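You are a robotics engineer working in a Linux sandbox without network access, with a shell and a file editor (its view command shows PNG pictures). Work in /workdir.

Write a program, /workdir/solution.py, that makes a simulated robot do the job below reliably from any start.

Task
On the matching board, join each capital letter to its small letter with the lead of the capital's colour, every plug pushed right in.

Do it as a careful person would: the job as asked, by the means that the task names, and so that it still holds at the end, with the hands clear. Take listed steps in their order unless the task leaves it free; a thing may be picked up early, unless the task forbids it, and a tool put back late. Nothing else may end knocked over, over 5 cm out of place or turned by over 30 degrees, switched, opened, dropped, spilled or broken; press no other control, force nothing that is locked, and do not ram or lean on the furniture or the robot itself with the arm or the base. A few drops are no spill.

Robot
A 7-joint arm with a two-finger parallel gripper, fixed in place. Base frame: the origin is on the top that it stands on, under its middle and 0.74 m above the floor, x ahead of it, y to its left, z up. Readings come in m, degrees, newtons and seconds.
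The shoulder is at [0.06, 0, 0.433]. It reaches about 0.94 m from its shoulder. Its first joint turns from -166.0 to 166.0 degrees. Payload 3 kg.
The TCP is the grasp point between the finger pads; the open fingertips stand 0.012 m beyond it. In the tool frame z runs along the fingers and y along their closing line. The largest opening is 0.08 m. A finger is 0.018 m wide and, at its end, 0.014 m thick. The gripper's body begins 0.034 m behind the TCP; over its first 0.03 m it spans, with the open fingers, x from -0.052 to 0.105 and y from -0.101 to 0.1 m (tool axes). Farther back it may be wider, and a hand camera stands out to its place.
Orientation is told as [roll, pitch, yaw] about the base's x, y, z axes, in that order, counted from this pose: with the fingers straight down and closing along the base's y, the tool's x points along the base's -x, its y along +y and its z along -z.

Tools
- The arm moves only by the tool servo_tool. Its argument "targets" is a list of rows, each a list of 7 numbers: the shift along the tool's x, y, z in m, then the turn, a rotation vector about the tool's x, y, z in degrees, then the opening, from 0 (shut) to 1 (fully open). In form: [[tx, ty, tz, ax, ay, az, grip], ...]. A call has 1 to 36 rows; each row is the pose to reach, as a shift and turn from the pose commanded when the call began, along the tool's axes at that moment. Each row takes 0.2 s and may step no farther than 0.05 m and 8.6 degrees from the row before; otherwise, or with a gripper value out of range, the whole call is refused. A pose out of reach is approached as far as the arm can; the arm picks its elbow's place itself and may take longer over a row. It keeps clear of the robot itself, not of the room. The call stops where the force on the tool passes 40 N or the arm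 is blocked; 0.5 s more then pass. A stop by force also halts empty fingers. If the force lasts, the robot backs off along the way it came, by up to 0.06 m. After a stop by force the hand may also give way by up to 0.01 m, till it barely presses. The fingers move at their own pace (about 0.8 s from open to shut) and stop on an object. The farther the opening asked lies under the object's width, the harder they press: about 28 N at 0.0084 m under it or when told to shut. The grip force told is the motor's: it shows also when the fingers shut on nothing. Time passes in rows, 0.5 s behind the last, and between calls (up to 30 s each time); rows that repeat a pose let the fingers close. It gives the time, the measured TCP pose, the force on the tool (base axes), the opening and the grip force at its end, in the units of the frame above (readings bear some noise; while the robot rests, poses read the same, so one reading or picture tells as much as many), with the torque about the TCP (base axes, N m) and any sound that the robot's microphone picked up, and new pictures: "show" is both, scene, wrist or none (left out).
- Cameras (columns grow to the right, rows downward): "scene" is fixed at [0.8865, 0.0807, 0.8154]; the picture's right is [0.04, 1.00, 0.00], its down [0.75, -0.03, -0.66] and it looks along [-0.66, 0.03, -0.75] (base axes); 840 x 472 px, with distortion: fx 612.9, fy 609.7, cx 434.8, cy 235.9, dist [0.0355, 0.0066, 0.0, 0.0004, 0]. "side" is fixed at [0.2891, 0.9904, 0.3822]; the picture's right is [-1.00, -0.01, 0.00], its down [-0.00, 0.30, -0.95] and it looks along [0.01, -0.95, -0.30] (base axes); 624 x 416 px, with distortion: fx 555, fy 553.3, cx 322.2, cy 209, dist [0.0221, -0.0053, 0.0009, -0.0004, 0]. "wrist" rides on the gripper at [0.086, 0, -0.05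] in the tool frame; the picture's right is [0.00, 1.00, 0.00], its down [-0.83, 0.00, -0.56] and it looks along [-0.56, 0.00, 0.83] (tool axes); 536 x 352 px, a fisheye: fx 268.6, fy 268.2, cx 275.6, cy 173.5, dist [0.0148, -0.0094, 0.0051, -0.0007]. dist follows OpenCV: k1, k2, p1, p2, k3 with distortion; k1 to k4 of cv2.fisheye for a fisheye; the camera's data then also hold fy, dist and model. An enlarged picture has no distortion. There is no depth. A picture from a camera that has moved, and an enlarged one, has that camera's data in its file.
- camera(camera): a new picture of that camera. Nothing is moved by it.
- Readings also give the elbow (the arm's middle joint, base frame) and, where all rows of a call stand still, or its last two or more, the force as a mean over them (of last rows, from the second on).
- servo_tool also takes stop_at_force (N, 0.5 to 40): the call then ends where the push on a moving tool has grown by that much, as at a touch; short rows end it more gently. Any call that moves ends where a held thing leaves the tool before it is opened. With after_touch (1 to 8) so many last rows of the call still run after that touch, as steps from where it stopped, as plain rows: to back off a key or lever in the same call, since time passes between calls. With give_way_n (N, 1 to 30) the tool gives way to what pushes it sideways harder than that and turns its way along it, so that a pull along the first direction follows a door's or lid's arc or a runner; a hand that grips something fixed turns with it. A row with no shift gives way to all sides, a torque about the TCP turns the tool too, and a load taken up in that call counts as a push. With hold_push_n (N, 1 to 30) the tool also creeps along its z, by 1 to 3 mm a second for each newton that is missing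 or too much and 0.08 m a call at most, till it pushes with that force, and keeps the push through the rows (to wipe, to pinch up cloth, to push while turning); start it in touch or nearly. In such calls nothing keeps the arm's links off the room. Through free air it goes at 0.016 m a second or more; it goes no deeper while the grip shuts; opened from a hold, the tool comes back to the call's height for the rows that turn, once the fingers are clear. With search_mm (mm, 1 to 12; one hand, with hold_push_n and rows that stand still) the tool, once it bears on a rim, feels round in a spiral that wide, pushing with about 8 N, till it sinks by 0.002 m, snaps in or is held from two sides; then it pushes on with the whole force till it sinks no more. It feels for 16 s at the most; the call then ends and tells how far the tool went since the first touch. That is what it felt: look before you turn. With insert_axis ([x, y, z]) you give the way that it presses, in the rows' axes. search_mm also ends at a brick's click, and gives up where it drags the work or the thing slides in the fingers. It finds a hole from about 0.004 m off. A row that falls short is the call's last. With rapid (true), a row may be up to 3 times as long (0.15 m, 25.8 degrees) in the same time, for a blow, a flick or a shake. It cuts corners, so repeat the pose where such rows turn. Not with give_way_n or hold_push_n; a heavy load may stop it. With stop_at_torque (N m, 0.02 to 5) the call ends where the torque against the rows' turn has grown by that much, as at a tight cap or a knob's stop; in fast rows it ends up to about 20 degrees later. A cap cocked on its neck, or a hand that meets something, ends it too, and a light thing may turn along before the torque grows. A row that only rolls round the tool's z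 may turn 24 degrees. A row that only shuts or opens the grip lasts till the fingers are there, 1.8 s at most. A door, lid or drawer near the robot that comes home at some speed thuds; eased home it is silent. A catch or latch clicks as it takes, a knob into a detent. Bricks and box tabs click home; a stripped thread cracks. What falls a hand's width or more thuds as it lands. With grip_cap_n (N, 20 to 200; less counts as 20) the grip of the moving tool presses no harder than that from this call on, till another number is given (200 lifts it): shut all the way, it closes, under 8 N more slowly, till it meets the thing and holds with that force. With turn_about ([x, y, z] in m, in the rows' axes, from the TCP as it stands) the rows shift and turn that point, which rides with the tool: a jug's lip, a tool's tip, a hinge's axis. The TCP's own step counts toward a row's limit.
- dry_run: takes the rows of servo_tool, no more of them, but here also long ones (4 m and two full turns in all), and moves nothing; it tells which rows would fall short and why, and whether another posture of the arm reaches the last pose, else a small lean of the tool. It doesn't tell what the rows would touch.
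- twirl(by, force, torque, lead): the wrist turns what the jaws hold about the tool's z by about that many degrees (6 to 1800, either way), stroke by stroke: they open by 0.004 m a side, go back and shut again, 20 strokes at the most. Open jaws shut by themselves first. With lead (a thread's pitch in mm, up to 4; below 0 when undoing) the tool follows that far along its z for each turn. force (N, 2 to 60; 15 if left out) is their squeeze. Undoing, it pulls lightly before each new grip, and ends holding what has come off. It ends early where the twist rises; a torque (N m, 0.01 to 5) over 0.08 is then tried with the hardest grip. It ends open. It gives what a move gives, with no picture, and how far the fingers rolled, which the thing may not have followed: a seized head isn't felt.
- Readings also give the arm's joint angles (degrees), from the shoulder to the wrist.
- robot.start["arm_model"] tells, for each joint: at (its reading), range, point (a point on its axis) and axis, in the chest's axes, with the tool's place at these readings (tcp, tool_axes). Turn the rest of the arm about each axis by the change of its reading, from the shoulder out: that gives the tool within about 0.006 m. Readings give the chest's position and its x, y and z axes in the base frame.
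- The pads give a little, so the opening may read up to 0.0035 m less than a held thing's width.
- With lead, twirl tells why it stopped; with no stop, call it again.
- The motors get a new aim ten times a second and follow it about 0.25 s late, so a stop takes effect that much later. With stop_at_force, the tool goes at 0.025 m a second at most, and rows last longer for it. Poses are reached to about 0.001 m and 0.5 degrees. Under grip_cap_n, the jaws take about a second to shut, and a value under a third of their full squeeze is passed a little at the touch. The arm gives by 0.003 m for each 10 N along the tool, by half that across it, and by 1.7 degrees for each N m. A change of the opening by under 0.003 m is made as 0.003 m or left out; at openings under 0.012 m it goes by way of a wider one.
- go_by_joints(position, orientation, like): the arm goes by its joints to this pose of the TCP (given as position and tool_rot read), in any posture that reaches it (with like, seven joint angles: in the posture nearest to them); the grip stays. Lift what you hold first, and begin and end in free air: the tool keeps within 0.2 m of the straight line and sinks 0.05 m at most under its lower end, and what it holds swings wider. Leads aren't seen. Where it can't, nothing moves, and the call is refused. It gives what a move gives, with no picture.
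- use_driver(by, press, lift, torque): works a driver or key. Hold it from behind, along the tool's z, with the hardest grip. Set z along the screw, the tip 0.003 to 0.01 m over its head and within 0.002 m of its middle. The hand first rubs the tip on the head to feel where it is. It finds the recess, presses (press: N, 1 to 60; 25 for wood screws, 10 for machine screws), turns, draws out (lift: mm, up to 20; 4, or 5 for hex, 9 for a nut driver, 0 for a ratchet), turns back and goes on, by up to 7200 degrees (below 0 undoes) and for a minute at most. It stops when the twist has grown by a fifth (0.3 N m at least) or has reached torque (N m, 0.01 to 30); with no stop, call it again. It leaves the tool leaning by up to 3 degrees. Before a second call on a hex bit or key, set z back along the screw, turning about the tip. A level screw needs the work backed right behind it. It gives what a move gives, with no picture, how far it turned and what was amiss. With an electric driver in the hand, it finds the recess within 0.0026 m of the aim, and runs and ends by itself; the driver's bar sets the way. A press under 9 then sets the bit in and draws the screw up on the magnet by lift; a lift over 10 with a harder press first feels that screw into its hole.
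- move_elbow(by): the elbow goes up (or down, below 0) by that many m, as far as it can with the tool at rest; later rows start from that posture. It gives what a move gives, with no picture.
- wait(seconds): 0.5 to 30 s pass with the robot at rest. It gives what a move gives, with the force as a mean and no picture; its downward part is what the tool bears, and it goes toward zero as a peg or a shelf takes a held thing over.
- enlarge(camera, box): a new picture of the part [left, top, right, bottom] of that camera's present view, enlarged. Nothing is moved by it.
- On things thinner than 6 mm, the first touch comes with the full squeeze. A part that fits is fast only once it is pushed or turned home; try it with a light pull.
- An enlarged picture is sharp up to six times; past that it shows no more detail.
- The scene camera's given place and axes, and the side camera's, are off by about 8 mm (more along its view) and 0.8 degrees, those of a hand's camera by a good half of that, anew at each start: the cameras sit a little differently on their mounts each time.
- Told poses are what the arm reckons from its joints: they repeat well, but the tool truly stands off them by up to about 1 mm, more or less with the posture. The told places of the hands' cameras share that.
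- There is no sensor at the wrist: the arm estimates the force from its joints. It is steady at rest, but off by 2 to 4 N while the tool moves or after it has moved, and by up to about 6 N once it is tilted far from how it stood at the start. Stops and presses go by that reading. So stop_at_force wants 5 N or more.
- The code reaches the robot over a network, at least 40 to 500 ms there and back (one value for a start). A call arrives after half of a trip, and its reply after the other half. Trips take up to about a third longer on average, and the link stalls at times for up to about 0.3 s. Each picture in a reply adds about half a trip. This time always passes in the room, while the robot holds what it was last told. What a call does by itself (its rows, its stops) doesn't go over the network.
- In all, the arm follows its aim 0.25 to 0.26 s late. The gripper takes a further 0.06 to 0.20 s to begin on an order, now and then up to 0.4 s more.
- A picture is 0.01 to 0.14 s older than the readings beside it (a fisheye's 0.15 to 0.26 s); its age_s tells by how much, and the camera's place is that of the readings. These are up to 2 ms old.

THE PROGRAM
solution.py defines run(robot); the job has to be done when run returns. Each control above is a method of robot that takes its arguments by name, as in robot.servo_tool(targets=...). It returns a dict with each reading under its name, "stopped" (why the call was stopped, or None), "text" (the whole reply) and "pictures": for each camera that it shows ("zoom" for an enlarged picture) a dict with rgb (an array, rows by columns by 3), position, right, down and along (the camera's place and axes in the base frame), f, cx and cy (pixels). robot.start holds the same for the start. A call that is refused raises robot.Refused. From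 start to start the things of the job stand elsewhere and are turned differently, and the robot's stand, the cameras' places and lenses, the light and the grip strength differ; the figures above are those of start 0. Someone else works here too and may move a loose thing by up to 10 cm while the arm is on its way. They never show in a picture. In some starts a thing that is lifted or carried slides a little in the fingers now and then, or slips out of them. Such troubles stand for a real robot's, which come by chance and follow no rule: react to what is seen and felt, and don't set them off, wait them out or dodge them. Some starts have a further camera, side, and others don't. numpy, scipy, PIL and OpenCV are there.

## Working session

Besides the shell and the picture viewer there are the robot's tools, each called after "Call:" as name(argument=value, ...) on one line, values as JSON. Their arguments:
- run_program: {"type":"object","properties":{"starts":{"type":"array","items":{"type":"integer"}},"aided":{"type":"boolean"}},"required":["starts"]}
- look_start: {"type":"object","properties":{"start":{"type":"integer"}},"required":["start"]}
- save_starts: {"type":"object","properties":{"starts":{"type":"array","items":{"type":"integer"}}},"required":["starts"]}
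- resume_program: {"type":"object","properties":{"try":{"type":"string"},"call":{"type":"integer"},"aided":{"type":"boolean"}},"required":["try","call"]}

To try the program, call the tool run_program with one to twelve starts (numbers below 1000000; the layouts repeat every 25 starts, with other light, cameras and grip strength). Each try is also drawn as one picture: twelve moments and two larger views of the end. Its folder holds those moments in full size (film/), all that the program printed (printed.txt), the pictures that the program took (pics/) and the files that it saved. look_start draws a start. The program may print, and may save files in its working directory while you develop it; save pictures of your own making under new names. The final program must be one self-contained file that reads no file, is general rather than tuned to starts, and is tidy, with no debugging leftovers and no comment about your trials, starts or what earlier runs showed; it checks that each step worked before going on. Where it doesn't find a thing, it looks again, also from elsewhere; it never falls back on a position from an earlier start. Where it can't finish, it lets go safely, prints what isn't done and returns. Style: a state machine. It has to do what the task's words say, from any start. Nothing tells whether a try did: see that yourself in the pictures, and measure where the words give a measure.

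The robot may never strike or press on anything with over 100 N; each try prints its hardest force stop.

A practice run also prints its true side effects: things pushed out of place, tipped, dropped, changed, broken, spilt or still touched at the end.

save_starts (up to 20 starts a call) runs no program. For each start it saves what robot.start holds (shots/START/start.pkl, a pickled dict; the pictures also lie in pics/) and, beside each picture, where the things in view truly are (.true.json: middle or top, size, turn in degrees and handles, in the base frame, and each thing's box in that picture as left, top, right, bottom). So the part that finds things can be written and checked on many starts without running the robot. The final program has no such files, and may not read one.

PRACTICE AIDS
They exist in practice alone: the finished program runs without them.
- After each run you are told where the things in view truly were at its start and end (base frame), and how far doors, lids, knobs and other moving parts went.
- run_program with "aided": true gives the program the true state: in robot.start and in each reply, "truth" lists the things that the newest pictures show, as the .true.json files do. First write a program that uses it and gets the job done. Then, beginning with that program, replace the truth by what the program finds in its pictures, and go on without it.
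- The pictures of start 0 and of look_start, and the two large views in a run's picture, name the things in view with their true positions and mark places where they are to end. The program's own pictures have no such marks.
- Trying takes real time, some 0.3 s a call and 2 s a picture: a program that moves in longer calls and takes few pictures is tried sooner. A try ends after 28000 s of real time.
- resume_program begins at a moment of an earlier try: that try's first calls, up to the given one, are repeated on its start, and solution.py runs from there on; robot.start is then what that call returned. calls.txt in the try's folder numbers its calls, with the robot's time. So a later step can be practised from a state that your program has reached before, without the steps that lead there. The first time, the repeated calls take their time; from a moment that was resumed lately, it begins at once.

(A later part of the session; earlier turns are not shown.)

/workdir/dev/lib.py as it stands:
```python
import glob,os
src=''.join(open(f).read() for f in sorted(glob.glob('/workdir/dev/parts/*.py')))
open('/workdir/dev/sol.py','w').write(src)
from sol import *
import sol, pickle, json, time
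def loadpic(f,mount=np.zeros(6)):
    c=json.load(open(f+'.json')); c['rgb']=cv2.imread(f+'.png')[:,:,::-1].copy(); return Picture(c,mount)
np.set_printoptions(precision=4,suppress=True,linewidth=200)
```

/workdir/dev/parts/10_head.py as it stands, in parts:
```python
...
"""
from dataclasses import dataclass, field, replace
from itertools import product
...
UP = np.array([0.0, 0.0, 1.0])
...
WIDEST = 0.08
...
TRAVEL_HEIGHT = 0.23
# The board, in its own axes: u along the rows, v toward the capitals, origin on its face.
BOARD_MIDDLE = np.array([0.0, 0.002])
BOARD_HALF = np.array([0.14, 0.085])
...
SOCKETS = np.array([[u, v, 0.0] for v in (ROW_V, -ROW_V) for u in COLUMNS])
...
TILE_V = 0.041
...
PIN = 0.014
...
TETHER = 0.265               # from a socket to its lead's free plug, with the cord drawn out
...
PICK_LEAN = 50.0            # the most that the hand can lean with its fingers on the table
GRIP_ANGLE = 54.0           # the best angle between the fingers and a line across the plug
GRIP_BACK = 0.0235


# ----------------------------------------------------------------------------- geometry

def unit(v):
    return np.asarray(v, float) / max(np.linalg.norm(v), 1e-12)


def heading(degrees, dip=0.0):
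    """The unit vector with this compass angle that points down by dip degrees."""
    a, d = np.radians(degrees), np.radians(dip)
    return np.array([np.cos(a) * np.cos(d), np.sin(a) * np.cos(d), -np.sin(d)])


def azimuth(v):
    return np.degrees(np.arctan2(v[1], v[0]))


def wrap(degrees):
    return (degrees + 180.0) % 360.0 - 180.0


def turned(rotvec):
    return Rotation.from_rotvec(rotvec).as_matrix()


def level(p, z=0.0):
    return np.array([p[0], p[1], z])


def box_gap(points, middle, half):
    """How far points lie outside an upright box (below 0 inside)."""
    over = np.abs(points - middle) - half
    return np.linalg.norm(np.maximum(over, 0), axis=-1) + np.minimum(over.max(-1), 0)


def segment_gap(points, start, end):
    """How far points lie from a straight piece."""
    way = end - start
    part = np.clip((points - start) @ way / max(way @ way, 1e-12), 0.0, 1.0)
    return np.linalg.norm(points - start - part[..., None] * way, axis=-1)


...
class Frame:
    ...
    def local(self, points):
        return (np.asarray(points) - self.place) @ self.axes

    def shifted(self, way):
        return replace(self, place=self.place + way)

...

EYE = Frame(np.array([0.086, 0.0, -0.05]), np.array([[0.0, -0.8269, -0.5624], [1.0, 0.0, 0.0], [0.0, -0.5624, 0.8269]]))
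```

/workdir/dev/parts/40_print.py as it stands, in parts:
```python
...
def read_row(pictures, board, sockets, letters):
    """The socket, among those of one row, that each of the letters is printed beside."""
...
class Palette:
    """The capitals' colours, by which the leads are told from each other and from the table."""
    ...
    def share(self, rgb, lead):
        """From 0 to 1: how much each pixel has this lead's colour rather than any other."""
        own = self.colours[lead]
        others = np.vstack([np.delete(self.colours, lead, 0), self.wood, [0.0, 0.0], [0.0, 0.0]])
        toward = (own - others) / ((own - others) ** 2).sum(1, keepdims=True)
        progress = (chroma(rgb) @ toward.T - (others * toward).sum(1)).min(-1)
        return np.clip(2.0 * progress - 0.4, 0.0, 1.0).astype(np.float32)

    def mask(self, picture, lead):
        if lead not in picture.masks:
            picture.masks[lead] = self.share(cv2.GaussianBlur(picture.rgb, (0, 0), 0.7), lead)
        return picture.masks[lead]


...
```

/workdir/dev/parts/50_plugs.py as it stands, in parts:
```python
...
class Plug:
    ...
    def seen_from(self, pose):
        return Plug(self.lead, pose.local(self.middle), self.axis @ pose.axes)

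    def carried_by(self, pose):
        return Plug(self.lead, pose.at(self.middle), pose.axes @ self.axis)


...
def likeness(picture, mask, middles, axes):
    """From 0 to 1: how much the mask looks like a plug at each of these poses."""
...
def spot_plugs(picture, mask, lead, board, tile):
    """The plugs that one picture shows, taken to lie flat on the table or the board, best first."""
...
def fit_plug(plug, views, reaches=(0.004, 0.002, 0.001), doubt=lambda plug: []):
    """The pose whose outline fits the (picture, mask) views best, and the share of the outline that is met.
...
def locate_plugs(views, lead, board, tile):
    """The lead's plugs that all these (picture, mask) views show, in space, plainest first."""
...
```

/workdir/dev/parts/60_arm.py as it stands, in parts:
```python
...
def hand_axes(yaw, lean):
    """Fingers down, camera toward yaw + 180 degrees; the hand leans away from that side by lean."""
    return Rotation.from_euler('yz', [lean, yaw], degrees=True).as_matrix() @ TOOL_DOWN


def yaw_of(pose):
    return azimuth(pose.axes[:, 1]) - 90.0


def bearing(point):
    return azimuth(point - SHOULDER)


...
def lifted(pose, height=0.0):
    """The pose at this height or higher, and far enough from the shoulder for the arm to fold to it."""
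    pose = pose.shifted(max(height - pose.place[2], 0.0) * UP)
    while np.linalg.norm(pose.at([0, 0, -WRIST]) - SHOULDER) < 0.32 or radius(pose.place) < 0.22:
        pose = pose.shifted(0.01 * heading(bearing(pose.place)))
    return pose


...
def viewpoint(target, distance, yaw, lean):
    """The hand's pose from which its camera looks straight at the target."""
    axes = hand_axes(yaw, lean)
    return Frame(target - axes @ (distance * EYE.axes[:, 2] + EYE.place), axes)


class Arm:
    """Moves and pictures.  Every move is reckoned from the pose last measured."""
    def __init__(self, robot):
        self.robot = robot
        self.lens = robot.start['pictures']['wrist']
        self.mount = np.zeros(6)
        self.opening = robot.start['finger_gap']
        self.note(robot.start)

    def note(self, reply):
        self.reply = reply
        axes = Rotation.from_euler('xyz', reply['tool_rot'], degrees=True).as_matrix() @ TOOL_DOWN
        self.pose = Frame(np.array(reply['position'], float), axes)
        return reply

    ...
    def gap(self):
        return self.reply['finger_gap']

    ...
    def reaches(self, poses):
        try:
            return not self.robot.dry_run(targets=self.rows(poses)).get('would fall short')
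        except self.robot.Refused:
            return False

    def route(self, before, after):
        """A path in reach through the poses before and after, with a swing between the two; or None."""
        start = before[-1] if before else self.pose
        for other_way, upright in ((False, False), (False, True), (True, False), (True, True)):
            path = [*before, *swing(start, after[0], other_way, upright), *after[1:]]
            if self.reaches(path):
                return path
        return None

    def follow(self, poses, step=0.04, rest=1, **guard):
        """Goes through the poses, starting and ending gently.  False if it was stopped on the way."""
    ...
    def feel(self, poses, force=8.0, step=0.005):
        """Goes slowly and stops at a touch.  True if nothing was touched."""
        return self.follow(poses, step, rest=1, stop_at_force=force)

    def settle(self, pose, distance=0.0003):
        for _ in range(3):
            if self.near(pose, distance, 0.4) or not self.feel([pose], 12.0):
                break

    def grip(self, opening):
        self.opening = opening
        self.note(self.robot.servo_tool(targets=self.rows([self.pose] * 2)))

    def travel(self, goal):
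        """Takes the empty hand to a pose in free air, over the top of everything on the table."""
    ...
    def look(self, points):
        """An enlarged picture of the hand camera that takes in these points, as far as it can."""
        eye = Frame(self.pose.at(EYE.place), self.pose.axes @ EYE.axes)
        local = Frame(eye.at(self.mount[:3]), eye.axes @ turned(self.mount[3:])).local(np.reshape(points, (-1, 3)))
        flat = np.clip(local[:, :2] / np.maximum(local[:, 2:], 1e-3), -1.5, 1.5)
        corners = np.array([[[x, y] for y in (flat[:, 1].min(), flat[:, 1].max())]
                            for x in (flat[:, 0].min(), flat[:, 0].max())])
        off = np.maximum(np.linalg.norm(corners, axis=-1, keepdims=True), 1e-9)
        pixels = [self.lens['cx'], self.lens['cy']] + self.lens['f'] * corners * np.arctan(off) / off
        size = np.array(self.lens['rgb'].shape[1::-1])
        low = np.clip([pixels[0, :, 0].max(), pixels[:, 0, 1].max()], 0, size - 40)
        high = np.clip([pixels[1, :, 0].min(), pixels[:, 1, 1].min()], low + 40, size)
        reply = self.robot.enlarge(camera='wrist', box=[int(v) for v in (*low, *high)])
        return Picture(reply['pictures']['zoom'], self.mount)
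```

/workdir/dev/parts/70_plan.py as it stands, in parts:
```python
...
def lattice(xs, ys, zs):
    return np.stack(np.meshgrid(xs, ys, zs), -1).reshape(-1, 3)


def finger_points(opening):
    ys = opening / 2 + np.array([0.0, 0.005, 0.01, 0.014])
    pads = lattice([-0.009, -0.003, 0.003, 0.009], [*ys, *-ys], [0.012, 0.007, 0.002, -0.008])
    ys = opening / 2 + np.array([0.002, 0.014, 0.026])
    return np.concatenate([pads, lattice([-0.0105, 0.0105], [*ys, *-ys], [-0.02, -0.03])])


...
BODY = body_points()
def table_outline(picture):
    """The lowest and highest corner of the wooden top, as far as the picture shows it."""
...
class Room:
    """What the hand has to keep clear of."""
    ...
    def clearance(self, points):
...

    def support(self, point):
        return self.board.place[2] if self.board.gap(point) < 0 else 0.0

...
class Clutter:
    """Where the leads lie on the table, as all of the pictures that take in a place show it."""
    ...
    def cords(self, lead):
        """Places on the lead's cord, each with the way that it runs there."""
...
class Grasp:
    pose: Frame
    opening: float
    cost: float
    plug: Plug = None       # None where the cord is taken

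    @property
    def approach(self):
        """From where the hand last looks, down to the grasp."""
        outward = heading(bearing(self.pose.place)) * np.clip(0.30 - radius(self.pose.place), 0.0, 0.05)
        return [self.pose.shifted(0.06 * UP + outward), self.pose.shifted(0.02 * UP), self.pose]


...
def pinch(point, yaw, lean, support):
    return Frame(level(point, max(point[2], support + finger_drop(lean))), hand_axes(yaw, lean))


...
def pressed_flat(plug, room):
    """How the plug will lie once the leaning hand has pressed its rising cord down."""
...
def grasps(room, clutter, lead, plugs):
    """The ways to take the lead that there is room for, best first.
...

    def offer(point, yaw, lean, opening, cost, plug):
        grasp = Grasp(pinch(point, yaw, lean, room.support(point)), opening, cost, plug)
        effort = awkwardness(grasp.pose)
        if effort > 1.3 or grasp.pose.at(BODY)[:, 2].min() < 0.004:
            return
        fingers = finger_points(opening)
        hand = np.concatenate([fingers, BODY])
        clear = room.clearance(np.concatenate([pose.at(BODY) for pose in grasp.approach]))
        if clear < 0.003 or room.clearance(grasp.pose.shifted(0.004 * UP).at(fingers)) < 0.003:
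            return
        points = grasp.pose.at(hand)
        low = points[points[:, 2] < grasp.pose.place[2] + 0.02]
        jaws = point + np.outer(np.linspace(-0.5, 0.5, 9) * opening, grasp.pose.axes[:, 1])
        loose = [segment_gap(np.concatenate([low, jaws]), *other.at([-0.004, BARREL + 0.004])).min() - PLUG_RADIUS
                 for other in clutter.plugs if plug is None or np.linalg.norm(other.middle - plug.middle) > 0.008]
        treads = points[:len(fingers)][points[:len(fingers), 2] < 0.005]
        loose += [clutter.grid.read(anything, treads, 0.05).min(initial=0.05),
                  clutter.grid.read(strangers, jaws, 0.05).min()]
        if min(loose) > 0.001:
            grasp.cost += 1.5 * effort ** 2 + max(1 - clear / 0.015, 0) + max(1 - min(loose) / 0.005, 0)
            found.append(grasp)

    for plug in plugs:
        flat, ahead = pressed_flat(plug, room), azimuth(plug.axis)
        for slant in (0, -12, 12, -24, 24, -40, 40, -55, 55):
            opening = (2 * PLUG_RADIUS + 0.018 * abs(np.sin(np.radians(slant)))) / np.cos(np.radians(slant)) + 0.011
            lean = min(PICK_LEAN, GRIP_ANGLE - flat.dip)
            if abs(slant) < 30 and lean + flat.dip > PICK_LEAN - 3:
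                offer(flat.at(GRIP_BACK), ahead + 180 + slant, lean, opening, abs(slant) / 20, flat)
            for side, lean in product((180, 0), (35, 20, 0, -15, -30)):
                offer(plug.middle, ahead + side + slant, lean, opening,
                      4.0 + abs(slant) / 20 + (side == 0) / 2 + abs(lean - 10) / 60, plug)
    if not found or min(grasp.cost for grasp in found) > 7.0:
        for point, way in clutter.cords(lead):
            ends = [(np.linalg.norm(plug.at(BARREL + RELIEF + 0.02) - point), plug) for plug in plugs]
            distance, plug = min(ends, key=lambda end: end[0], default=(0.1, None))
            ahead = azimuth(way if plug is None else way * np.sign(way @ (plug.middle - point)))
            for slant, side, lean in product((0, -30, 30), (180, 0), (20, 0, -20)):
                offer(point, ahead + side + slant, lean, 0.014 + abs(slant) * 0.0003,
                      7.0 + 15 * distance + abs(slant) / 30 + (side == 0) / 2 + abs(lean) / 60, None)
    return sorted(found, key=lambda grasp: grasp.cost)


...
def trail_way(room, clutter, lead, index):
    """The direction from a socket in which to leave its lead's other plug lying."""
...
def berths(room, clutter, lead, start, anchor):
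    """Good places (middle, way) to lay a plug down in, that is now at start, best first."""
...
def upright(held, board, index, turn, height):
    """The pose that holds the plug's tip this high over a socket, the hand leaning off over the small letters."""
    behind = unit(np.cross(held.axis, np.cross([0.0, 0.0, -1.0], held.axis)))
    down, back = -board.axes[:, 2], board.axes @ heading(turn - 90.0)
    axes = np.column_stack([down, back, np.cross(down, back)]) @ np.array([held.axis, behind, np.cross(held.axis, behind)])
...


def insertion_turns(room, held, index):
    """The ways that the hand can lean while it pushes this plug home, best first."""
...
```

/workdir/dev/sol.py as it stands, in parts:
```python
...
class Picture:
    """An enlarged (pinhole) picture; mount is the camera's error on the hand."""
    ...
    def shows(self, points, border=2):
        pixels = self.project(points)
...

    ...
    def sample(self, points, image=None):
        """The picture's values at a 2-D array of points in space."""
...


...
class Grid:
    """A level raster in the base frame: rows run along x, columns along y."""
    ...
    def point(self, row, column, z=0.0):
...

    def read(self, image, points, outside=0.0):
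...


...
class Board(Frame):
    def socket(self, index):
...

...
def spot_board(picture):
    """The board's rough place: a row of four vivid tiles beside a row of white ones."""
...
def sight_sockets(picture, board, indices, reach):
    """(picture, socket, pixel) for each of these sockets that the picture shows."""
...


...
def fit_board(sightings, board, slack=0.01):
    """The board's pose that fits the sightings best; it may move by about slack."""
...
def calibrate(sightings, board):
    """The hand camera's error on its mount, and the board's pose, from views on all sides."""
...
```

```bash
cd /workdir/dev; python3 - <<'E'
s=open('parts/60_arm.py').read()
s=s.replace("        self.mount = np.zeros(6)\n","        self.mount = np.zeros(6)\n        self.bias = np.zeros(3)     # from the arm's readings to the camera's\n")
s=s.replace("Frame(np.array(reply['position'], float), axes)","Frame(reply['position'] + self.bias, axes)")
s=s.replace('''        return Picture(reply['pictures']['zoom'], self.mount)
''','''        picture = Picture(reply['pictures']['zoom'], self.mount)
        axes = picture.told_axes @ EYE.axes.T
        pose = Frame(picture.told_place - axes @ EYE.place, axes)
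        self.bias, self.pose = self.bias + pose.place - self.pose.place, pose
        return picture
''')
s=s.replace("def route(self, before, after):","def route(self, before, after, allowed=lambda path: True):")
s=s.replace("            if self.reaches(path):\n","            if allowed(path) and self.reaches(path):\n")
open('parts/60_arm.py','w').write(s)
s=open('parts/10_head.py').read()
s=s.replace("EYE = Frame(np.array([0.086, 0.0, -0.05]), np.array([[0.0, -0.8269, -0.5624], [1.0, 0.0, 0.0], [0.0, -0.5624, 0.8269]]))",
"EYE = Frame(np.array([0.086, 0.0, -0.05]), Rotation.from_euler('zy', [90.0, -34.22], degrees=True).as_matrix())")
s=s.replace('''def box_gap(''','''def square(middle, half):
    return middle + half * np.array([[-1, -1, 0], [-1, 1, 0], [1, -1, 0], [1, 1, 0]])


def box_gap(''')
open('parts/10_head.py','w').write(s)
s=open('parts/70_plan.py').read()
s=s.replace('''    plug: Plug = None       # None where the cord is taken
''','''    plug: Plug              # for a grasp of the cord, only its place and direction
    by_cord: bool
''')
s=s.replace("def offer(point, yaw, lean, opening, cost, plug):","def offer(point, yaw, lean, opening, cost, plug, by_cord=False):")
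s=s.replace("opening, cost, plug)\n        effort","opening, cost, plug, by_cord)\n        effort")
s=s.replace("if plug is None or np.linalg.norm(other.middle - plug.middle) > 0.008]","if other is not plug]")
s=s.replace("abs(slant) / 20, flat)","abs(slant) / 20, plug)")
s=s.replace("abs(lean) / 60, None)","abs(lean) / 60,\n                      Plug(lead, point, heading(ahead)), True)")
open('parts/70_plan.py','w').write(s)
s=open('parts/40_print.py').read()
s=s.replace('''    def mask(self''','''    def tiles_fit(self, picture, board, capitals):
        """Whether the picture shows the capitals' tiles where this board has them."""
        shares = []
        for lead, index in enumerate(capitals):
            corners = board.at([[SOCKETS[index][0] + u, v, 0.0] for u in (-0.021, 0.021) for v in (0.016, 0.066)])
            shares += list(self.share(picture.sample(corners[None])[0], lead)[picture.shows(corners)])
        return len(shares) >= 3 and np.mean(np.array(shares) > 0.4) > 0.65

    def mask(self''')
open('parts/40_print.py','w').write(s)
E
cat > parts/80_job.py <<'E'

# ----------------------------------------------------------------------------- the job

class Job:
    """The state machine.  Each state is a method that returns the next one, or None at the end.

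    survey -> study -> choose -> seek -> grasp -> carry -> align -> push -> release -> choose ...
    A lead that can't be taken the right way goes from grasp to relay, and back to seek; so does
    one that has slipped in the fingers.  When no plug is left, inspect looks the work over.
    """

    def __init__(self, robot):
        self.arm = Arm(robot)
        self.room = self.palette = self.clutter = None
        self.capitals, self.smalls = [], []     # the sockets of each lead
        self.lead = self.socket = None          # the plug in work
        self.plugs, self.nearby = [], None      # what seek found
        self.held, self.by_cord = None, False   # the plug in the tool's axes
        self.turn, self.misses = 0.0, 0
        self.tries = Counter()

    def run(self):
        state = self.survey
        while state is not None:
            state = state()

    @property
    def board(self):
        return self.room.board

    @property
    def anchor(self):
        """The socket that the other plug of the lead in work is in, if any."""
        return next((self.board.socket(k) for k, lead in self.room.seated.items() if lead == self.lead), None)

    def spent(self, what, limit):
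        self.tries[what] += 1
        return self.tries[what] > limit

    # ---- looking

    def view(self, picture, lead=None):
        return picture, self.palette.mask(picture, self.lead if lead is None else lead)

    def tile(self, lead):
        return np.array([SOCKETS[self.capitals[lead]][0], TILE_V])

    def empty_sockets(self):
        return [k for k in range(len(SOCKETS)) if k not in self.room.seated]

    def track_board(self, picture):
        """Brings the board's pose up to date from a picture from above.  False if it doesn't show."""
        board = self.board
        if not self.palette.tiles_fit(picture, board, self.capitals):
            board = spot_board(picture)
            if board is None:
                return False
        for reach in (0.016, 0.004):
            sightings = sight_sockets(picture, board, self.empty_sockets(), reach)
            if sightings:
                board = fit_board(sightings, board, reach)
        if not self.palette.tiles_fit(picture, board, self.capitals):
            return False
        self.room.board = board
        return True

    def look_over(self, aside):
        """Looks at both sides of the board from high up; gives the pictures."""
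        middle = np.array([max(self.board.place[0], 0.3) + 0.03, self.board.place[1] * 0.8 + aside, 0.0])
        self.arm.travel(viewpoint(middle, 0.52, bearing(middle) / 2, 34.0))
        pictures = [self.arm.look(square(level(self.board.place) + [0.02, side * 0.19, 0.0], 0.35)) for side in (-1, 1)]
        if not any(self.track_board(picture) for picture in pictures):
            self.track_board(self.arm.look(square(level(self.board.place), 0.3)))
        self.clutter = Clutter(pictures, self.palette, self.board, Grid(*self.room.table, 0.0015))
        return pictures

    def look_closely(self, target, across):
        """Finds the plugs and cords round a place from two sides."""
        pictures = []
        for side in (-1, 1):
            self.arm.travel(lifted(viewpoint(level(target) + side * 0.055 * across, 0.28, bearing(target), 34.0)))
            pictures.append(self.arm.look(square(level(target), 0.14)))
        self.nearby = Clutter(pictures, self.palette, self.board, Grid(target - 0.18, target + 0.18, 0.001))
        for lead in range(len(self.capitals)):
            views = [self.view(picture, lead) for picture in pictures]
            self.nearby.plugs += [plug for plug in locate_plugs(views, lead, self.board, self.tile(lead))
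                                  if not self.room.stands(plug)]
        self.plugs = [plug for plug in self.nearby.plugs if plug.lead == self.lead]

    def measure_held(self):
        """Measures how the plug sits in the fingers.  False if no plug is seen there."""
        guess = self.held.carried_by(self.arm.pose)
        side = self.arm.pose.axes[:, 1]
        picture = self.arm.look([guess.at(back) + side * off for back in (-0.016, 0.042) for off in (-0.01, 0.01)])
        plug = find_held(self.held.carried_by(self.arm.pose), self.arm.pose, self.view(picture))
        if plug is not None:
            self.held = plug.seen_from(self.arm.pose)
        return plug is not None

    # ---- states

    def survey(self):
        """Finds the table and, roughly, the board."""
        if self.spent('survey', 6):
            return self.finish
        middle = np.array([0.35, (0.0, 0.2, -0.2)[(self.tries['survey'] - 1) % 3], 0.0])
        self.arm.opening = WIDEST
        self.arm.travel(viewpoint(middle, 0.55, bearing(middle), 34.0))
        picture = self.arm.look(square(middle, 0.75))
        board = spot_board(picture)
        if board is None:
            return self.survey
        self.room = Room(board, table_outline(picture))
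        return self.study

    def study(self):
        """Calibrates the hand camera on the sockets, and reads the letters and their colours."""
        board, pictures, sightings = self.board, [], []
        for turn, lean, distance in ((-20, 34, 0.27), (80, 20, 0.27), (160, -10, 0.27), (160, -30, 0.22)):
            if self.arm.travel(viewpoint(board.place, distance, bearing(board.place) + turn, lean)):
                pictures.append(self.arm.look(board.at(square(np.zeros(3), np.append(BOARD_HALF + 0.02, 0.0)))))
                seen = sight_sockets(pictures[-1], board, range(len(SOCKETS)), 0.016)
                if len(seen) < 3:
                    return self.survey
                board = fit_board(seen, board, 0.03) if not sightings else board
                sightings += seen
        if len(pictures) < 3:
            return self.survey
        mount, board = calibrate(sightings, board)
        sightings = [s for picture in pictures for s in sight_sockets(picture, board, range(len(SOCKETS)), 0.003)]
        if len(sightings) < 6 * len(pictures):
            return self.survey
        self.arm.mount, self.room.board = calibrate(sightings, board)
        self.capitals = read_row(pictures, self.board, [0, 1, 2, 3], LETTERS)
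        self.smalls = read_row(pictures, self.board, [4, 5, 6, 7], LETTERS.lower())
        self.palette = Palette(pictures, self.board, self.capitals)
        return self.choose

    def choose(self):
        """Takes the next plug in work: the capitals from the ends inward, then their leads the other way round."""
        leads = [self.capitals.index(index) for index in (3, 2, 0, 1)]
        order = [(lead, self.capitals[lead]) for lead in leads] + [(leads[k], self.smalls[leads[k]]) for k in (3, 1, 2, 0)]
        for self.lead, self.socket in order:
            waits = self.socket in self.smalls and self.capitals[self.lead] not in self.room.seated
            if self.socket not in self.room.seated and not waits and self.tries['seek', self.socket] <= MOST_TRIES:
                return self.seek
        return self.inspect

    def seek(self):
        """Finds the lead's loose plugs, or failing that its cord."""
        if self.spent(('seek', self.socket), MOST_TRIES):
            return self.choose
        self.arm.opening = WIDEST
        for aside in (0.0, -0.2, 0.2):
            spots = [plug for picture in self.look_over(aside)
                     for plug in spot_plugs(*self.view(picture), self.lead, self.board, self.tile(self.lead))
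                     if not self.room.stands(plug, picture.place)]
            places = [(plug.middle, plug.axis) for plug in spots] + self.clutter.cords(self.lead)[::6]
            visited = []
            for place, way in places:
                if len(visited) == 3 or any(np.linalg.norm(place - other) < 0.08 for other in visited):
                    continue
                visited.append(place)
                self.look_closely(place - 0.02 * way, np.cross(UP, way))
                if self.plugs or (not spots and self.nearby.cords(self.lead)):
                    return self.grasp
        return self.seek

    def grasp(self):
        """Takes the lead by the best grasp in reach."""
        arm = self.arm
        for grasp in grasps(self.room, self.nearby, self.lead, self.plugs)[:40]:
            hover = grasp.approach[0]
            path = arm.route([lifted(arm.pose, 0.17)], [lifted(hover, 0.17), *grasp.approach])
            if path is not None:
                break
        else:
            return self.seek
        if not arm.follow(path[:-3], rest=0) or not arm.follow([hover], step=0.02, rest=2):
            return self.back_off
        grasp = self.confirm(grasp)
        if grasp is None:
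            return self.back_off
        arm.grip(grasp.opening)
        if not self.descend(grasp.approach[1], grasp.pose):
            return self.back_off
        arm.grip(0.0)
        self.by_cord = grasp.by_cord
        if not self.holding():
            return self.let_go
        self.held = pressed_flat(grasp.plug, self.room).seen_from(arm.pose)
        self.held.middle[1], self.held.axis = 0.0, unit(self.held.axis * [1, 0, 1])
        arm.feel([arm.pose.shifted(0.025 * UP)], 15.0)
        if not self.by_cord and self.held.axis[0] > 0 and self.measure_held():
            return self.carry
        return self.relay

    def confirm(self, grasp):
        """The grasp corrected by a last look from just above it, or None if the lead is no longer there."""
        arm, plug, hover = self.arm, grasp.plug, self.arm.pose
        area = square(plug.middle, 0.035)
        views = [self.view(arm.look(area))]
        if grasp.by_cord:
            return grasp if views[0][0].sample(plug.middle + lattice(*[(-0.002, 0, 0.002)] * 2, 0)[None], views[0][1]).max() > 0.5 else None
        side = hover.axes[:, 1] * np.sign(hover.axes[:, 1] @ heading(bearing(hover.place)))
        aside = hover.shifted(0.035 * side)
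        if self.room.clearance(aside.at(np.concatenate([BODY, finger_points(WIDEST)]))) > 0.005:
            arm.follow([aside], step=0.02, rest=2)
            views.append(self.view(arm.look(area)))
        seen, met = fit_plug(plug, views, doubt=lambda p: [(p.middle[2] - plug.middle[2]) / 0.002, (p.dip - plug.dip) / 4])
        if met < 0.5 or np.linalg.norm(seen.middle - plug.middle) > 0.006:
            return None
        spin = turned(np.radians(azimuth(seen.axis) - azimuth(plug.axis)) * UP)
        place = level(seen.middle) + spin @ (grasp.pose.place - level(plug.middle))
        grasp = replace(grasp, pose=Frame(place, spin @ grasp.pose.axes), plug=seen)
        arm.follow(grasp.approach[:1], step=0.02, rest=0)
        return grasp

    def descend(self, above, pose):
        """Lowers the fingers to a pose at or over the table.  False if something else is in the way."""
        arm = self.arm
        if not arm.feel([above, pose.shifted(0.005 * UP)]):
            return False
        arm.settle(pose.shifted(0.005 * UP), 0.0007)
        if not arm.feel([pose.shifted(-0.0025 * UP)], 5.0, 0.0012):
            if arm.pose.place[2] > pose.place[2] + 0.0028:
                return False
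            arm.follow([arm.pose.shifted(0.0004 * UP)])
        return True

    def holding(self):
        return (0.0008 < self.arm.gap < 0.0085) if self.by_cord else (0.009 < self.arm.gap < 0.0135)

    def draw_out(self):
        """Draws a lead that runs under the board out from there, low and slowly."""
        grid, arm = self.clutter.grid, self.arm
        points = grid.points(0.0)[self.clutter.leads[self.lead]]
        points = points[self.board.gap(points) < 0.012]
        if self.anchor is not None or not len(points):
            return
        away = azimuth(arm.pose.place - points.mean(0))
        hand = np.concatenate([BODY, finger_points(0.012)])
        for turn in (0, 15, -15, 30, -30, 45, -45):
            path = [arm.pose.shifted(part * (0.24 * heading(away + turn) + 0.04 * UP)) for part in (0.2, 0.4, 0.7, 1.0)]
            if min(self.room.clearance(pose.at(hand)) for pose in path) > 0.003 and arm.reaches(path):
                arm.feel(path, 18.0)
                return

    def within_tether(self, path):
        anchor = self.anchor
        return anchor is None or all(np.linalg.norm(pose.place - anchor - 0.04 * UP) < TETHER + 0.015 for pose in path)

    def way_to_socket(self, turn):
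        """The path that brings the held plug over its socket, or None."""
        arm, anchor = self.arm, self.anchor
        hover = upright(self.held, self.board, self.socket, turn, HOVER)
        if anchor is not None:
            outward = -self.board.axes[:, 1]
            toward = unit(level(arm.pose.place - anchor))
            start = lifted(replace(arm.pose, place=level(anchor + 0.17 * toward, 0.2)))
            top = lifted(replace(hover, place=level((anchor + hover.place) / 2 + 0.06 * outward, 0.27)))
            return arm.route([start], [top, hover.shifted(0.06 * outward + 0.06 * UP), hover.shifted(0.04 * outward), hover],
                             self.within_tether)
        way = trail_way(self.room, self.clutter, self.lead, self.socket)
        after = []
        for distance, height in ((0.3, HANG_HEIGHT), (0.29, 0.3), (0.18, 0.245), (0.08, 0.18)):
            place = level(hover.place + distance * way, height)
            yaw = wrap(yaw_of(hover) - bearing(place) - 180.0)
            pose = Frame(place, turned(-np.radians(max(yaw - 10.0, 0.0)) * UP) @ hover.axes)
            after.append(lifted(pose.shifted(unit(level(pose.axes[:, 0])) * 0.07 * min(distance / 0.29, 1.0))))
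        return arm.route([lifted(arm.pose, 0.2), lifted(arm.pose, HANG_HEIGHT)], [*after, hover])

    def carry(self):
        """Brings the plug upright over its socket, and lays a loose other end down on the way."""
        turns = insertion_turns(self.room, self.held, self.socket)
        if not turns:
            return self.relay
        self.draw_out()
        for self.turn in turns[:4]:
            path = self.way_to_socket(self.turn)
            if path is not None:
                break
        else:
            return self.relay
        arrived = self.arm.follow(path, step=0.025, rest=2)
        if not self.holding():
            return self.let_go
        self.misses = 0
        return self.align if arrived else self.relay

    def align(self):
        """Measures socket and plug with the same camera, and sets the pin just over the hole."""
        arm, index = self.arm, self.socket
        high = arm.look(self.board.at(SOCKETS[index] + lattice((-0.085, 0.085), (-0.015, 0.06), 0.0)))
        sightings = sight_sockets(high, self.board, self.empty_sockets(), 0.006)
        if not self.palette.tiles_fit(high, self.board, self.capitals) or index not in [s[1] for s in sightings]:
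            return self.regain_board
        self.room.board = fit_board(sightings, self.board, 0.005)
        if not self.measure_held():
            return self.relay
        if not arm.feel([upright(self.held, self.board, index, self.turn, 0.012)]):
            return self.relay
        arm.follow([arm.pose])
        low = arm.look(square(self.board.socket(index), 0.025))
        self.room.board = fit_board(sightings + sight_sockets(low, self.board, [index], 0.004), self.board, 0.005)
        if not self.measure_held():
            return self.relay
        return self.push

    def regain_board(self):
        """Looks for the board from higher up, with the plug in the hand."""
        arm = self.arm
        if self.spent(('regain', self.socket), 4):
            return self.relay
        pose = lifted(Frame(level(arm.pose.place, 0.24), hand_axes(yaw_of(arm.pose), 0.0)))
        arm.follow([arm.pose.shifted(0.05 * UP), pose], step=0.025, rest=2)
        if not self.track_board(arm.look(square(self.board.place, 0.26))):
            return self.relay
        return self.carry

    def push(self):
        """Lets the pin into the hole, and pushes the plug home."""
        arm = self.arm
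        back = self.board.axes @ heading(self.turn - 90.0)
        offset = back * (0.0, 0.002, -0.002)[self.misses]

        def at(height):
            return upright(self.held, self.board, self.socket, self.turn, height).shifted(offset)

        def height():
            return self.board.local(arm.pose.at(self.held.tip))[2]

        arm.settle(at(0.003), 0.00025)
        arm.feel([at(-0.0035)], 5.0, 0.0008)
        if height() > -0.0018:
            arm.follow([at(0.012)], step=0.005, rest=2)
            self.misses += 1
            return self.push if self.misses < 3 and self.measure_held() else self.relay
        goal = at(-PIN - 0.009)
        if arm.feel([goal], 32.0, 0.002):
            arm.follow([arm.pose.shifted(arm.pose.place - goal.place)])
        return self.release

    def release(self):
        """Lets go of the plug and draws back the way the fingers point."""
        arm = self.arm
        arm.grip(0.026)
        arm.feel([arm.pose.shifted(-0.045 * arm.pose.axes[:, 2])], 15.0)
        arm.follow([arm.pose])
        arm.look(square(self.board.socket(self.socket) + 0.01 * UP, 0.03))
        self.room.seated[self.socket] = self.lead
        self.held = None
        arm.follow([arm.pose.shifted(-0.06 * arm.pose.axes[:, 2])], rest=0)
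        return self.choose

    def relay(self):
        """Lays the lead down where its plug can be taken properly."""
        arm, held = self.arm, self.held
        self.draw_out()
        hand = np.concatenate([BODY, finger_points(0.03)])
        rest = np.clip(np.degrees(np.arctan2(held.axis[2] * np.sign(held.axis[0]), abs(held.axis[0]))), -30.0, PICK_LEAN)
        for middle, way in berths(self.room, self.clutter, self.lead, arm.pose.place, self.anchor)[:30]:
            yaw = azimuth(way) + (180.0 if held.axis[0] > 0 else 0.0)
            pose = pinch(level(middle - way * (0.05 if self.by_cord else 0.005)), yaw, rest, 0.0)
            behind = pose.shifted(0.04 * UP - 0.05 * way)
            if min(self.room.clearance(p.at(hand)) for p in (pose, behind)) < 0.008:
                continue
            line = np.linspace(arm.pose.place, pose.place, 12)
            height = 0.22 if self.board.gap(line).min() < 0.06 else 0.13
            path = arm.route([lifted(arm.pose, height)], [lifted(behind, height), behind, pose.shifted(0.02 * UP), pose])
            if path is not None:
                if arm.follow(path[:-3], step=0.025, rest=0) and arm.feel(path[-3:-1], 12.0):
                    arm.feel([pose], 6.0, 0.003)
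                break
        return self.let_go

    def let_go(self):
        self.arm.grip(max(self.arm.gap + 0.012, 0.02))
        self.held = None
        return self.back_off

    def back_off(self):
        """Takes the empty hand up out of the way."""
        self.arm.feel([Grasp(self.arm.pose, 0, 0, None, False).approach[0]], 20.0)
        return self.seek

    def inspect(self):
        return self.finish

    def finish(self):
        """Takes the hand clear and tells what isn't done."""
        self.arm.opening = WIDEST
        self.arm.follow([lifted(self.arm.pose, TRAVEL_HEIGHT + 0.1)])
        if not self.capitals:
            print('Not done: the matching board was not found.')
        for lead, sockets in enumerate(zip(self.capitals, self.smalls)):
            for letter, index in zip((LETTERS[lead], LETTERS[lead].lower()), sockets):
                if index not in self.room.seated:
                    print(f'Not done: no plug is pushed home at {letter}.')


def run(robot):
    Job(robot).run()
E
cat >> parts/50_plugs.py <<'E'


def find_held(guess, hand, view):
    """The plug between the fingers, near where it was last known to be; or None."""
    picture, mask = view
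    side = hand.axes[:, 1]
    depth = np.cross(side, guess.axis)
    tries = np.array([(guess.middle + slide * guess.axis + off * side, guess.axis)
                      for slide in np.arange(-0.014, 0.0141, 0.001) for off in np.arange(-0.004, 0.0041, 0.001)])
    scores = likeness(picture, mask, tries[:, 0], tries[:, 1])
    if scores.max() < 0.5:
        return None
    plug, met = fit_plug(Plug(guess.lead, *tries[scores.argmax()]), [view], (0.003, 0.0015, 0.0008),
                         lambda p: [(p.at(GRIP_BACK) - guess.middle) @ depth / 0.00002, p.axis @ depth / 0.0005])
    return plug if met > 0.4 else None
E
python3 - <<'E'
s=open('parts/70_plan.py').read()
s=s.replace('''    def support(self''','''    def stands(self, plug, eye=None):
        """Whether a plug that was seen (from eye alone, if given) is one of those in the sockets."""
        axes = [self.board.socket(index) + np.outer([0.0, 0.015, 0.03], UP) for index in self.seated]
        return any(segment_gap(axis, plug.middle, plug.middle if eye is None else eye).min() < 0.012 for axis in axes)

    def support(self''')
open('parts/70_plan.py','w').write(s)
s=open('parts/10_head.py').read()
s=s.replace("from dataclasses","from collections import Counter\nfrom dataclasses")
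s=s.replace("GRIP_BACK = 0.0235\n","GRIP_BACK = 0.0235\n\nHANG_HEIGHT = 0.44          # of the TCP, for a lead to hang clear of the board\nHOVER = 0.045               # of the pin over its socket, for the first look\nMOST_TRIES = 8              # at one plug\n")
s=s.replace("BOARD_MIDDLE =","LETTERS = 'ABCD'\nBOARD_MIDDLE =")
open('parts/10_head.py','w').write(s)
E
cat > debug.py <<'E'


# ---- development only
import pickle as _pk, time as _t, traceback as _tb
np.set_printoptions(precision=4, suppress=True, linewidth=200)
_LOG = []
NAMES = ['pink', 'yellow', 'green', 'blue']
class _Spy:
    def __init__(s, robot):
        s._r = robot; s.n = 0; s.truth = {}; s.clock = 0; s.dry = 0; s.last = None
    def __getattr__(s, name):
        v = getattr(s._r, name)
        if name in ('start', 'Refused'): return v
        def call(**kw):
            s.n += 1
            r = v(**kw)
            s.clock = r.get('clock', s.clock); s.dry += name == 'dry_run'
            if name == 'enlarge': s.last = r
            if name == 'servo_tool':
                x = []
                if r['stopped']: x.append('STOP ' + r['stopped'][:50])
                if r.get('heard'): x.append('heard %s' % r['heard'])
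                if 'out of reach' in r['text']: x.append('SHORT ' + r['text'][r['text'].index('out of reach') - 30:][:170].replace('\n', '|'))
                if x: print('     #%d' % s.n, *x, r['position'], 'F', r['wrist_force'])
            return r
        return call
def _wrap(cls, name, after):
    f = getattr(cls, name)
    def g(self, *a, **k):
        r = f(self, *a, **k); after(self, r, *a, **k); return r
    setattr(cls, name, g)
def _pl(p): return '(%s %s az%.0f dip%.1f)' % (NAMES[p.lead][0], p.middle, azimuth(p.axis), p.dip)
def _ang(h): return np.degrees(np.arctan2(h.axis[2], h.axis[0]))
def _held(h): return 'a%.1f side%.1f tip%s' % (_ang(h), np.degrees(h.axis[1]), np.round(h.tip * 1000, 1))
def _tr(job, name):
    T = (job.arm.robot.last or {}).get('truth') or []
    return [(t['centre'], t.get('tilt')) for t in T if t['name'] == name]
def _look(arm, pic, pts):
    import sys
    who = sys._getframe(2).f_code.co_name
    _LOG.append(dict(n=arm.robot.n, who=who, pic={k: v for k, v in arm.robot.last['pictures']['zoom'].items() if k != 'rgb'}, truth=arm.robot.last.get('truth'),
                     state=_J.now, lead=_J.lead, socket=_J.socket, held=_J.held and (_J.held.middle.copy(), _J.held.axis.copy()), mount=arm.mount.copy(),
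                     board=_J.room and (_J.board.place, _J.board.axes), seated=_J.room and dict(_J.room.seated), reading=arm.reply['position']))
_wrap(Arm, 'look', _look)
_wrap(Job, 'look_closely', lambda j, r, *a: print('     near', *map(_pl, j.nearby.plugs)))
def _conf(j, r, g):
    print('     grasp cost %.1f yaw %.0f lean %.0f open %.3f cord %s' % (g.cost, yaw_of(g.pose), np.degrees(np.arcsin(g.pose.axes[2, 0])), g.opening, g.by_cord), _pl(g.plug), '->', r and _pl(r.plug), j.arm.reply['joint angles'])
    if r: _LOG.append(dict(n=j.arm.robot.n, who='stereo', plug=(r.plug.middle, r.plug.axis)))
_wrap(Job, 'confirm', _conf)
def _desc(j, r, a, p):
    print('     descend', r, 'dz %.4f' % (j.arm.pose.place[2] - p.place[2]))
    _LOG.append(dict(n=j.arm.robot.n, who='down', pose=(j.arm.pose.place, j.arm.pose.axes)))
_wrap(Job, 'descend', _desc)
_wrap(Job, 'measure_held', lambda j, r: print('     held', r, _held(j.held), 'gap', j.arm.gap, _tr(j, NAMES[j.lead] + ' plug')[:0]))
def _run(self):
    global _J
    _J = self; state = self.survey; t0 = _t.time()
    if globals().get('RESUME'): state = RESUME(self)
    while state is not None:
        self.now = state.__name__
        print('#%d t%.0f %s' % (self.arm.robot.n, self.arm.robot.clock, self.now), '' if self.lead is None else '%s>%s' % (NAMES[self.lead], 'ABCDcadb'[self.socket]))
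        _LOG.append(dict(n=self.arm.robot.n, who='state', state=self.now, job=_pk.dumps(_plain({k: v for k, v in self.__dict__.items() if k not in ('arm', 'clutter', 'nearby')})), arm=(self.arm.mount, self.arm.bias, self.arm.opening)))
        try: state = state()
        except Exception:
            print(_tb.format_exc()); break
        if self.now == 'study' and self.palette: print('     board', self.board.place, '%.1f' % azimuth(self.board.axes[:, 0]), 'table', self.room.table.ravel(), self.arm.mount)
        if self.now == 'push': print('     push misses', self.misses, 'turn', self.turn, 'tip', self.board.local(self.arm.pose.at(self.held.tip)) - SOCKETS[self.socket], self.arm.reply['joint angles'])
        if self.arm.robot.clock > globals().get('LIMIT', 2500): print('LIMIT'); break
    print('real %.0f dry %d' % (_t.time() - t0, self.arm.robot.dry))
    _pk.dump(_LOG, open('log.pkl', 'wb'))
def _plain(o):
    if isinstance(o, (Frame, Plug, Room, Palette)): return ('obj', type(o).__name__, _plain(o.__dict__))
    if isinstance(o, Counter): return o
    if isinstance(o, dict): return {k: _plain(v) for k, v in o.items()}
    if isinstance(o, list): return [_plain(v) for v in o]
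    return o
Job.run = _run
def run(robot):
    Job(_Spy(robot)).run()
E
cat > mk.sh <<'E'
#!/bin/sh
cd /workdir/dev; cat parts/*.py debug.py $@ > ../solution.py; python3 -m pyflakes ../solution.py 2>/dev/null; python3 -c "
import sys; sys.path.insert(0,'..'); import solution"
E
chmod +x mk.sh; ./mk.sh; python3 -c "
from lib import *
print(EYE.axes)"; wc -l ../solution.py
```

```text
[[ 0.     -0.8269 -0.5624]
 [ 1.      0.     -0.    ]
 [ 0.     -0.5624  0.8269]]
1485 ../solution.py
```

```bash
cd /workdir/dev; wc -l parts/*.py debug.py
```

```text
  122 parts/10_head.py
   77 parts/20_picture.py
  121 parts/30_board.py
   70 parts/40_print.py
  171 parts/50_plugs.py
  180 parts/60_arm.py
  262 parts/70_plan.py
  403 parts/80_job.py
   79 debug.py
 1485 total
```

Call:
run_program(starts=[0], aided=true)

```text
start 0: the program ran to its end; ended at 2453 s after 1886 calls; force stops 0; side effects: none; picture: runs/011_start0/film.png
truly, at the start (base frame, m): pink lead middle [0.193, -0.039, 0.004]; pink plug middle [0.275, -0.122, 0.006], turned 33.0 degrees; pink plug middle [0.24, -0.144, 0.007], turned 30.0 degrees; yellow lead middle [0.33, -0.099, 0.004]; yellow plug middle [0.372, -0.208, 0.006], turned 9.0 degrees; yellow plug middle [0.331, -0.214, 0.007], turned 7.0 degrees; green lead middle [0.514, -0.084, 0.004]; green plug middle [0.496, -0.199, 0.006], turned -21.0 degrees; green plug middle [0.457, -0.184, 0.007], turned -23.0 degrees; blue lead middle [0.51, 0.348, 0.004]; blue plug middle [0.404, 0.396, 0.006], turned -126.0 degrees; blue plug middle [0.428, 0.429, 0.007], turned -128.0 degrees; matching board middle [0.332, 0.162, 0.02], turned 98.0 degrees
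truly, at the end (base frame, m): pink lead middle [0.349, 0.1, 0.062]; pink plug middle [0.362, 0.134, 0.054], turned -41.0 degrees; pink plug middle [0.392, 0.024, 0.009], turned 93.0 degrees; yellow lead middle [0.229, -0.15, 0.025]; yellow plug middle [0.219, -0.21, 0.018], turned 86.0 degrees; yellow plug middle [0.216, -0.213, 0.006], turned 117.0 degrees; green lead middle [0.39, 0.271, 0.026]; green plug middle [0.365, 0.165, 0.046], turned 51.0 degrees; green plug middle [0.279, 0.356, 0.008], turned -119.0 degrees; blue lead middle [0.29, 0.373, 0.031]; blue plug middle [0.295, 0.258, 0.052], turned 16.0 degrees; blue plug middle [0.301, 0.517, 0.006], turned -22.0 degrees
1396, 0.4014, 0.0149] F [-0.1, -1.2, 1.8]
     descend True dz 0.0007
     held True a50.0 side0.6 tip[16.9  0.5 34.6] gap 0.011 []
#1765 t2291 carry blue>d
#1781 t2291 relay blue>d
#1785 t2305 let_go blue>d
#1786 t2306 back_off blue>d
#1787 t2310 seek blue>d
     near (g [0.2792 0.3538 0.0079] az140 dip-18.2) (b [0.3005 0.5138 0.0071] az69 dip1.1)
#1797 t2322 grasp blue>d
     grasp cost 2.3 yaw -87 lean 50 open 0.032 cord False (b [0.3005 0.5138 0.0071] az69 dip1.1) -> (b [0.3002 0.5134 0.0063] az69 dip2.4) [-11.3, 86.7, 54.5, 113.7, -156.3, 11.9, -119.0]
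     #1806 STOP stopped in row 10: the arm was blocked (forearm on [0.2973, 0.5062, 0.046] F [-0.9, -0.8, 1.7]
     descend False dz 0.0315
#1806 t2339 back_off blue>d
#1807 t2343 seek blue>d
     near (g [0.2793 0.354  0.0083] az143 dip-11.2) (b [0.3001 0.5141 0.006 ] az69 dip0.5)
#1823 t2358 grasp blue>d
     grasp cost 2.3 yaw -87 lean 50 open 0.032 cord False (b [0.3001 0.5141 0.006 ] az69 dip0.5) -> (b [0.3001 0.5135 0.0052] az69 dip3.5) [-10.4, 85.7, 54.2, 113.3, -156.4, 11.5, -117.6]
     #1832 STOP stopped in row 9: the arm was blocked (forearm on  [0.2966, 0.5062, 0.0452] F [-1.0, -1.5, 2.8]
     descend False dz 0.0307
#1832 t2375 back_off blue>d
#1833 t2379 seek blue>d
     near (g [0.2784 0.353  0.0057] az137 dip-22.3) (b [0.2999 0.5139 0.0063] az69 dip0.4)
#1849 t2394 grasp blue>d
     grasp cost 2.3 yaw -87 lean 50 open 0.032 cord False (b [0.2999 0.5139 0.0063] az69 dip0.4) -> (b [0.3    0.5133 0.006 ] az69 dip2.2) [-11.1, 86.6, 54.3, 113.3, -156.1, 11.4, -118.7]
     #1858 STOP stopped in row 9: the arm was blocked (forearm on  [0.2967, 0.506, 0.0454] F [-0.2, -1.0, 2.6]
     descend False dz 0.0308
#1858 t2411 back_off blue>d
#1859 t2415 seek blue>d
     near (g [0.279  0.3528 0.0056] az136 dip-22.9) (b [0.3002 0.5138 0.0067] az68 dip-0.1)
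#1875 t2430 grasp blue>d
     grasp cost 2.3 yaw -88 lean 50 open 0.032 cord False (b [0.3002 0.5138 0.0067] az68 dip-0.1) -> (b [0.3003 0.5134 0.0064] az69 dip2.5) [-11.4, 87.0, 54.6, 113.7, -156.9, 12.1, -118.4]
     #1884 STOP stopped in row 9: the arm was blocked (forearm on  [0.2966, 0.5063, 0.0449] F [-0.8, 0.2, 3.6]
     descend False dz 0.0302
#1884 t2447 back_off blue>d
#1885 t2451 seek blue>d
#1885 t2451 choose blue>d
#1885 t2451 inspect blue>d
#1885 t2451 finish blue>d
Not done: no plug is pushed home at B.
Not done: no plug is pushed home at b.
Not done: no plug is pushed home at c.
Not done: no plug is pushed home at d.
real 3449 dry 690
```

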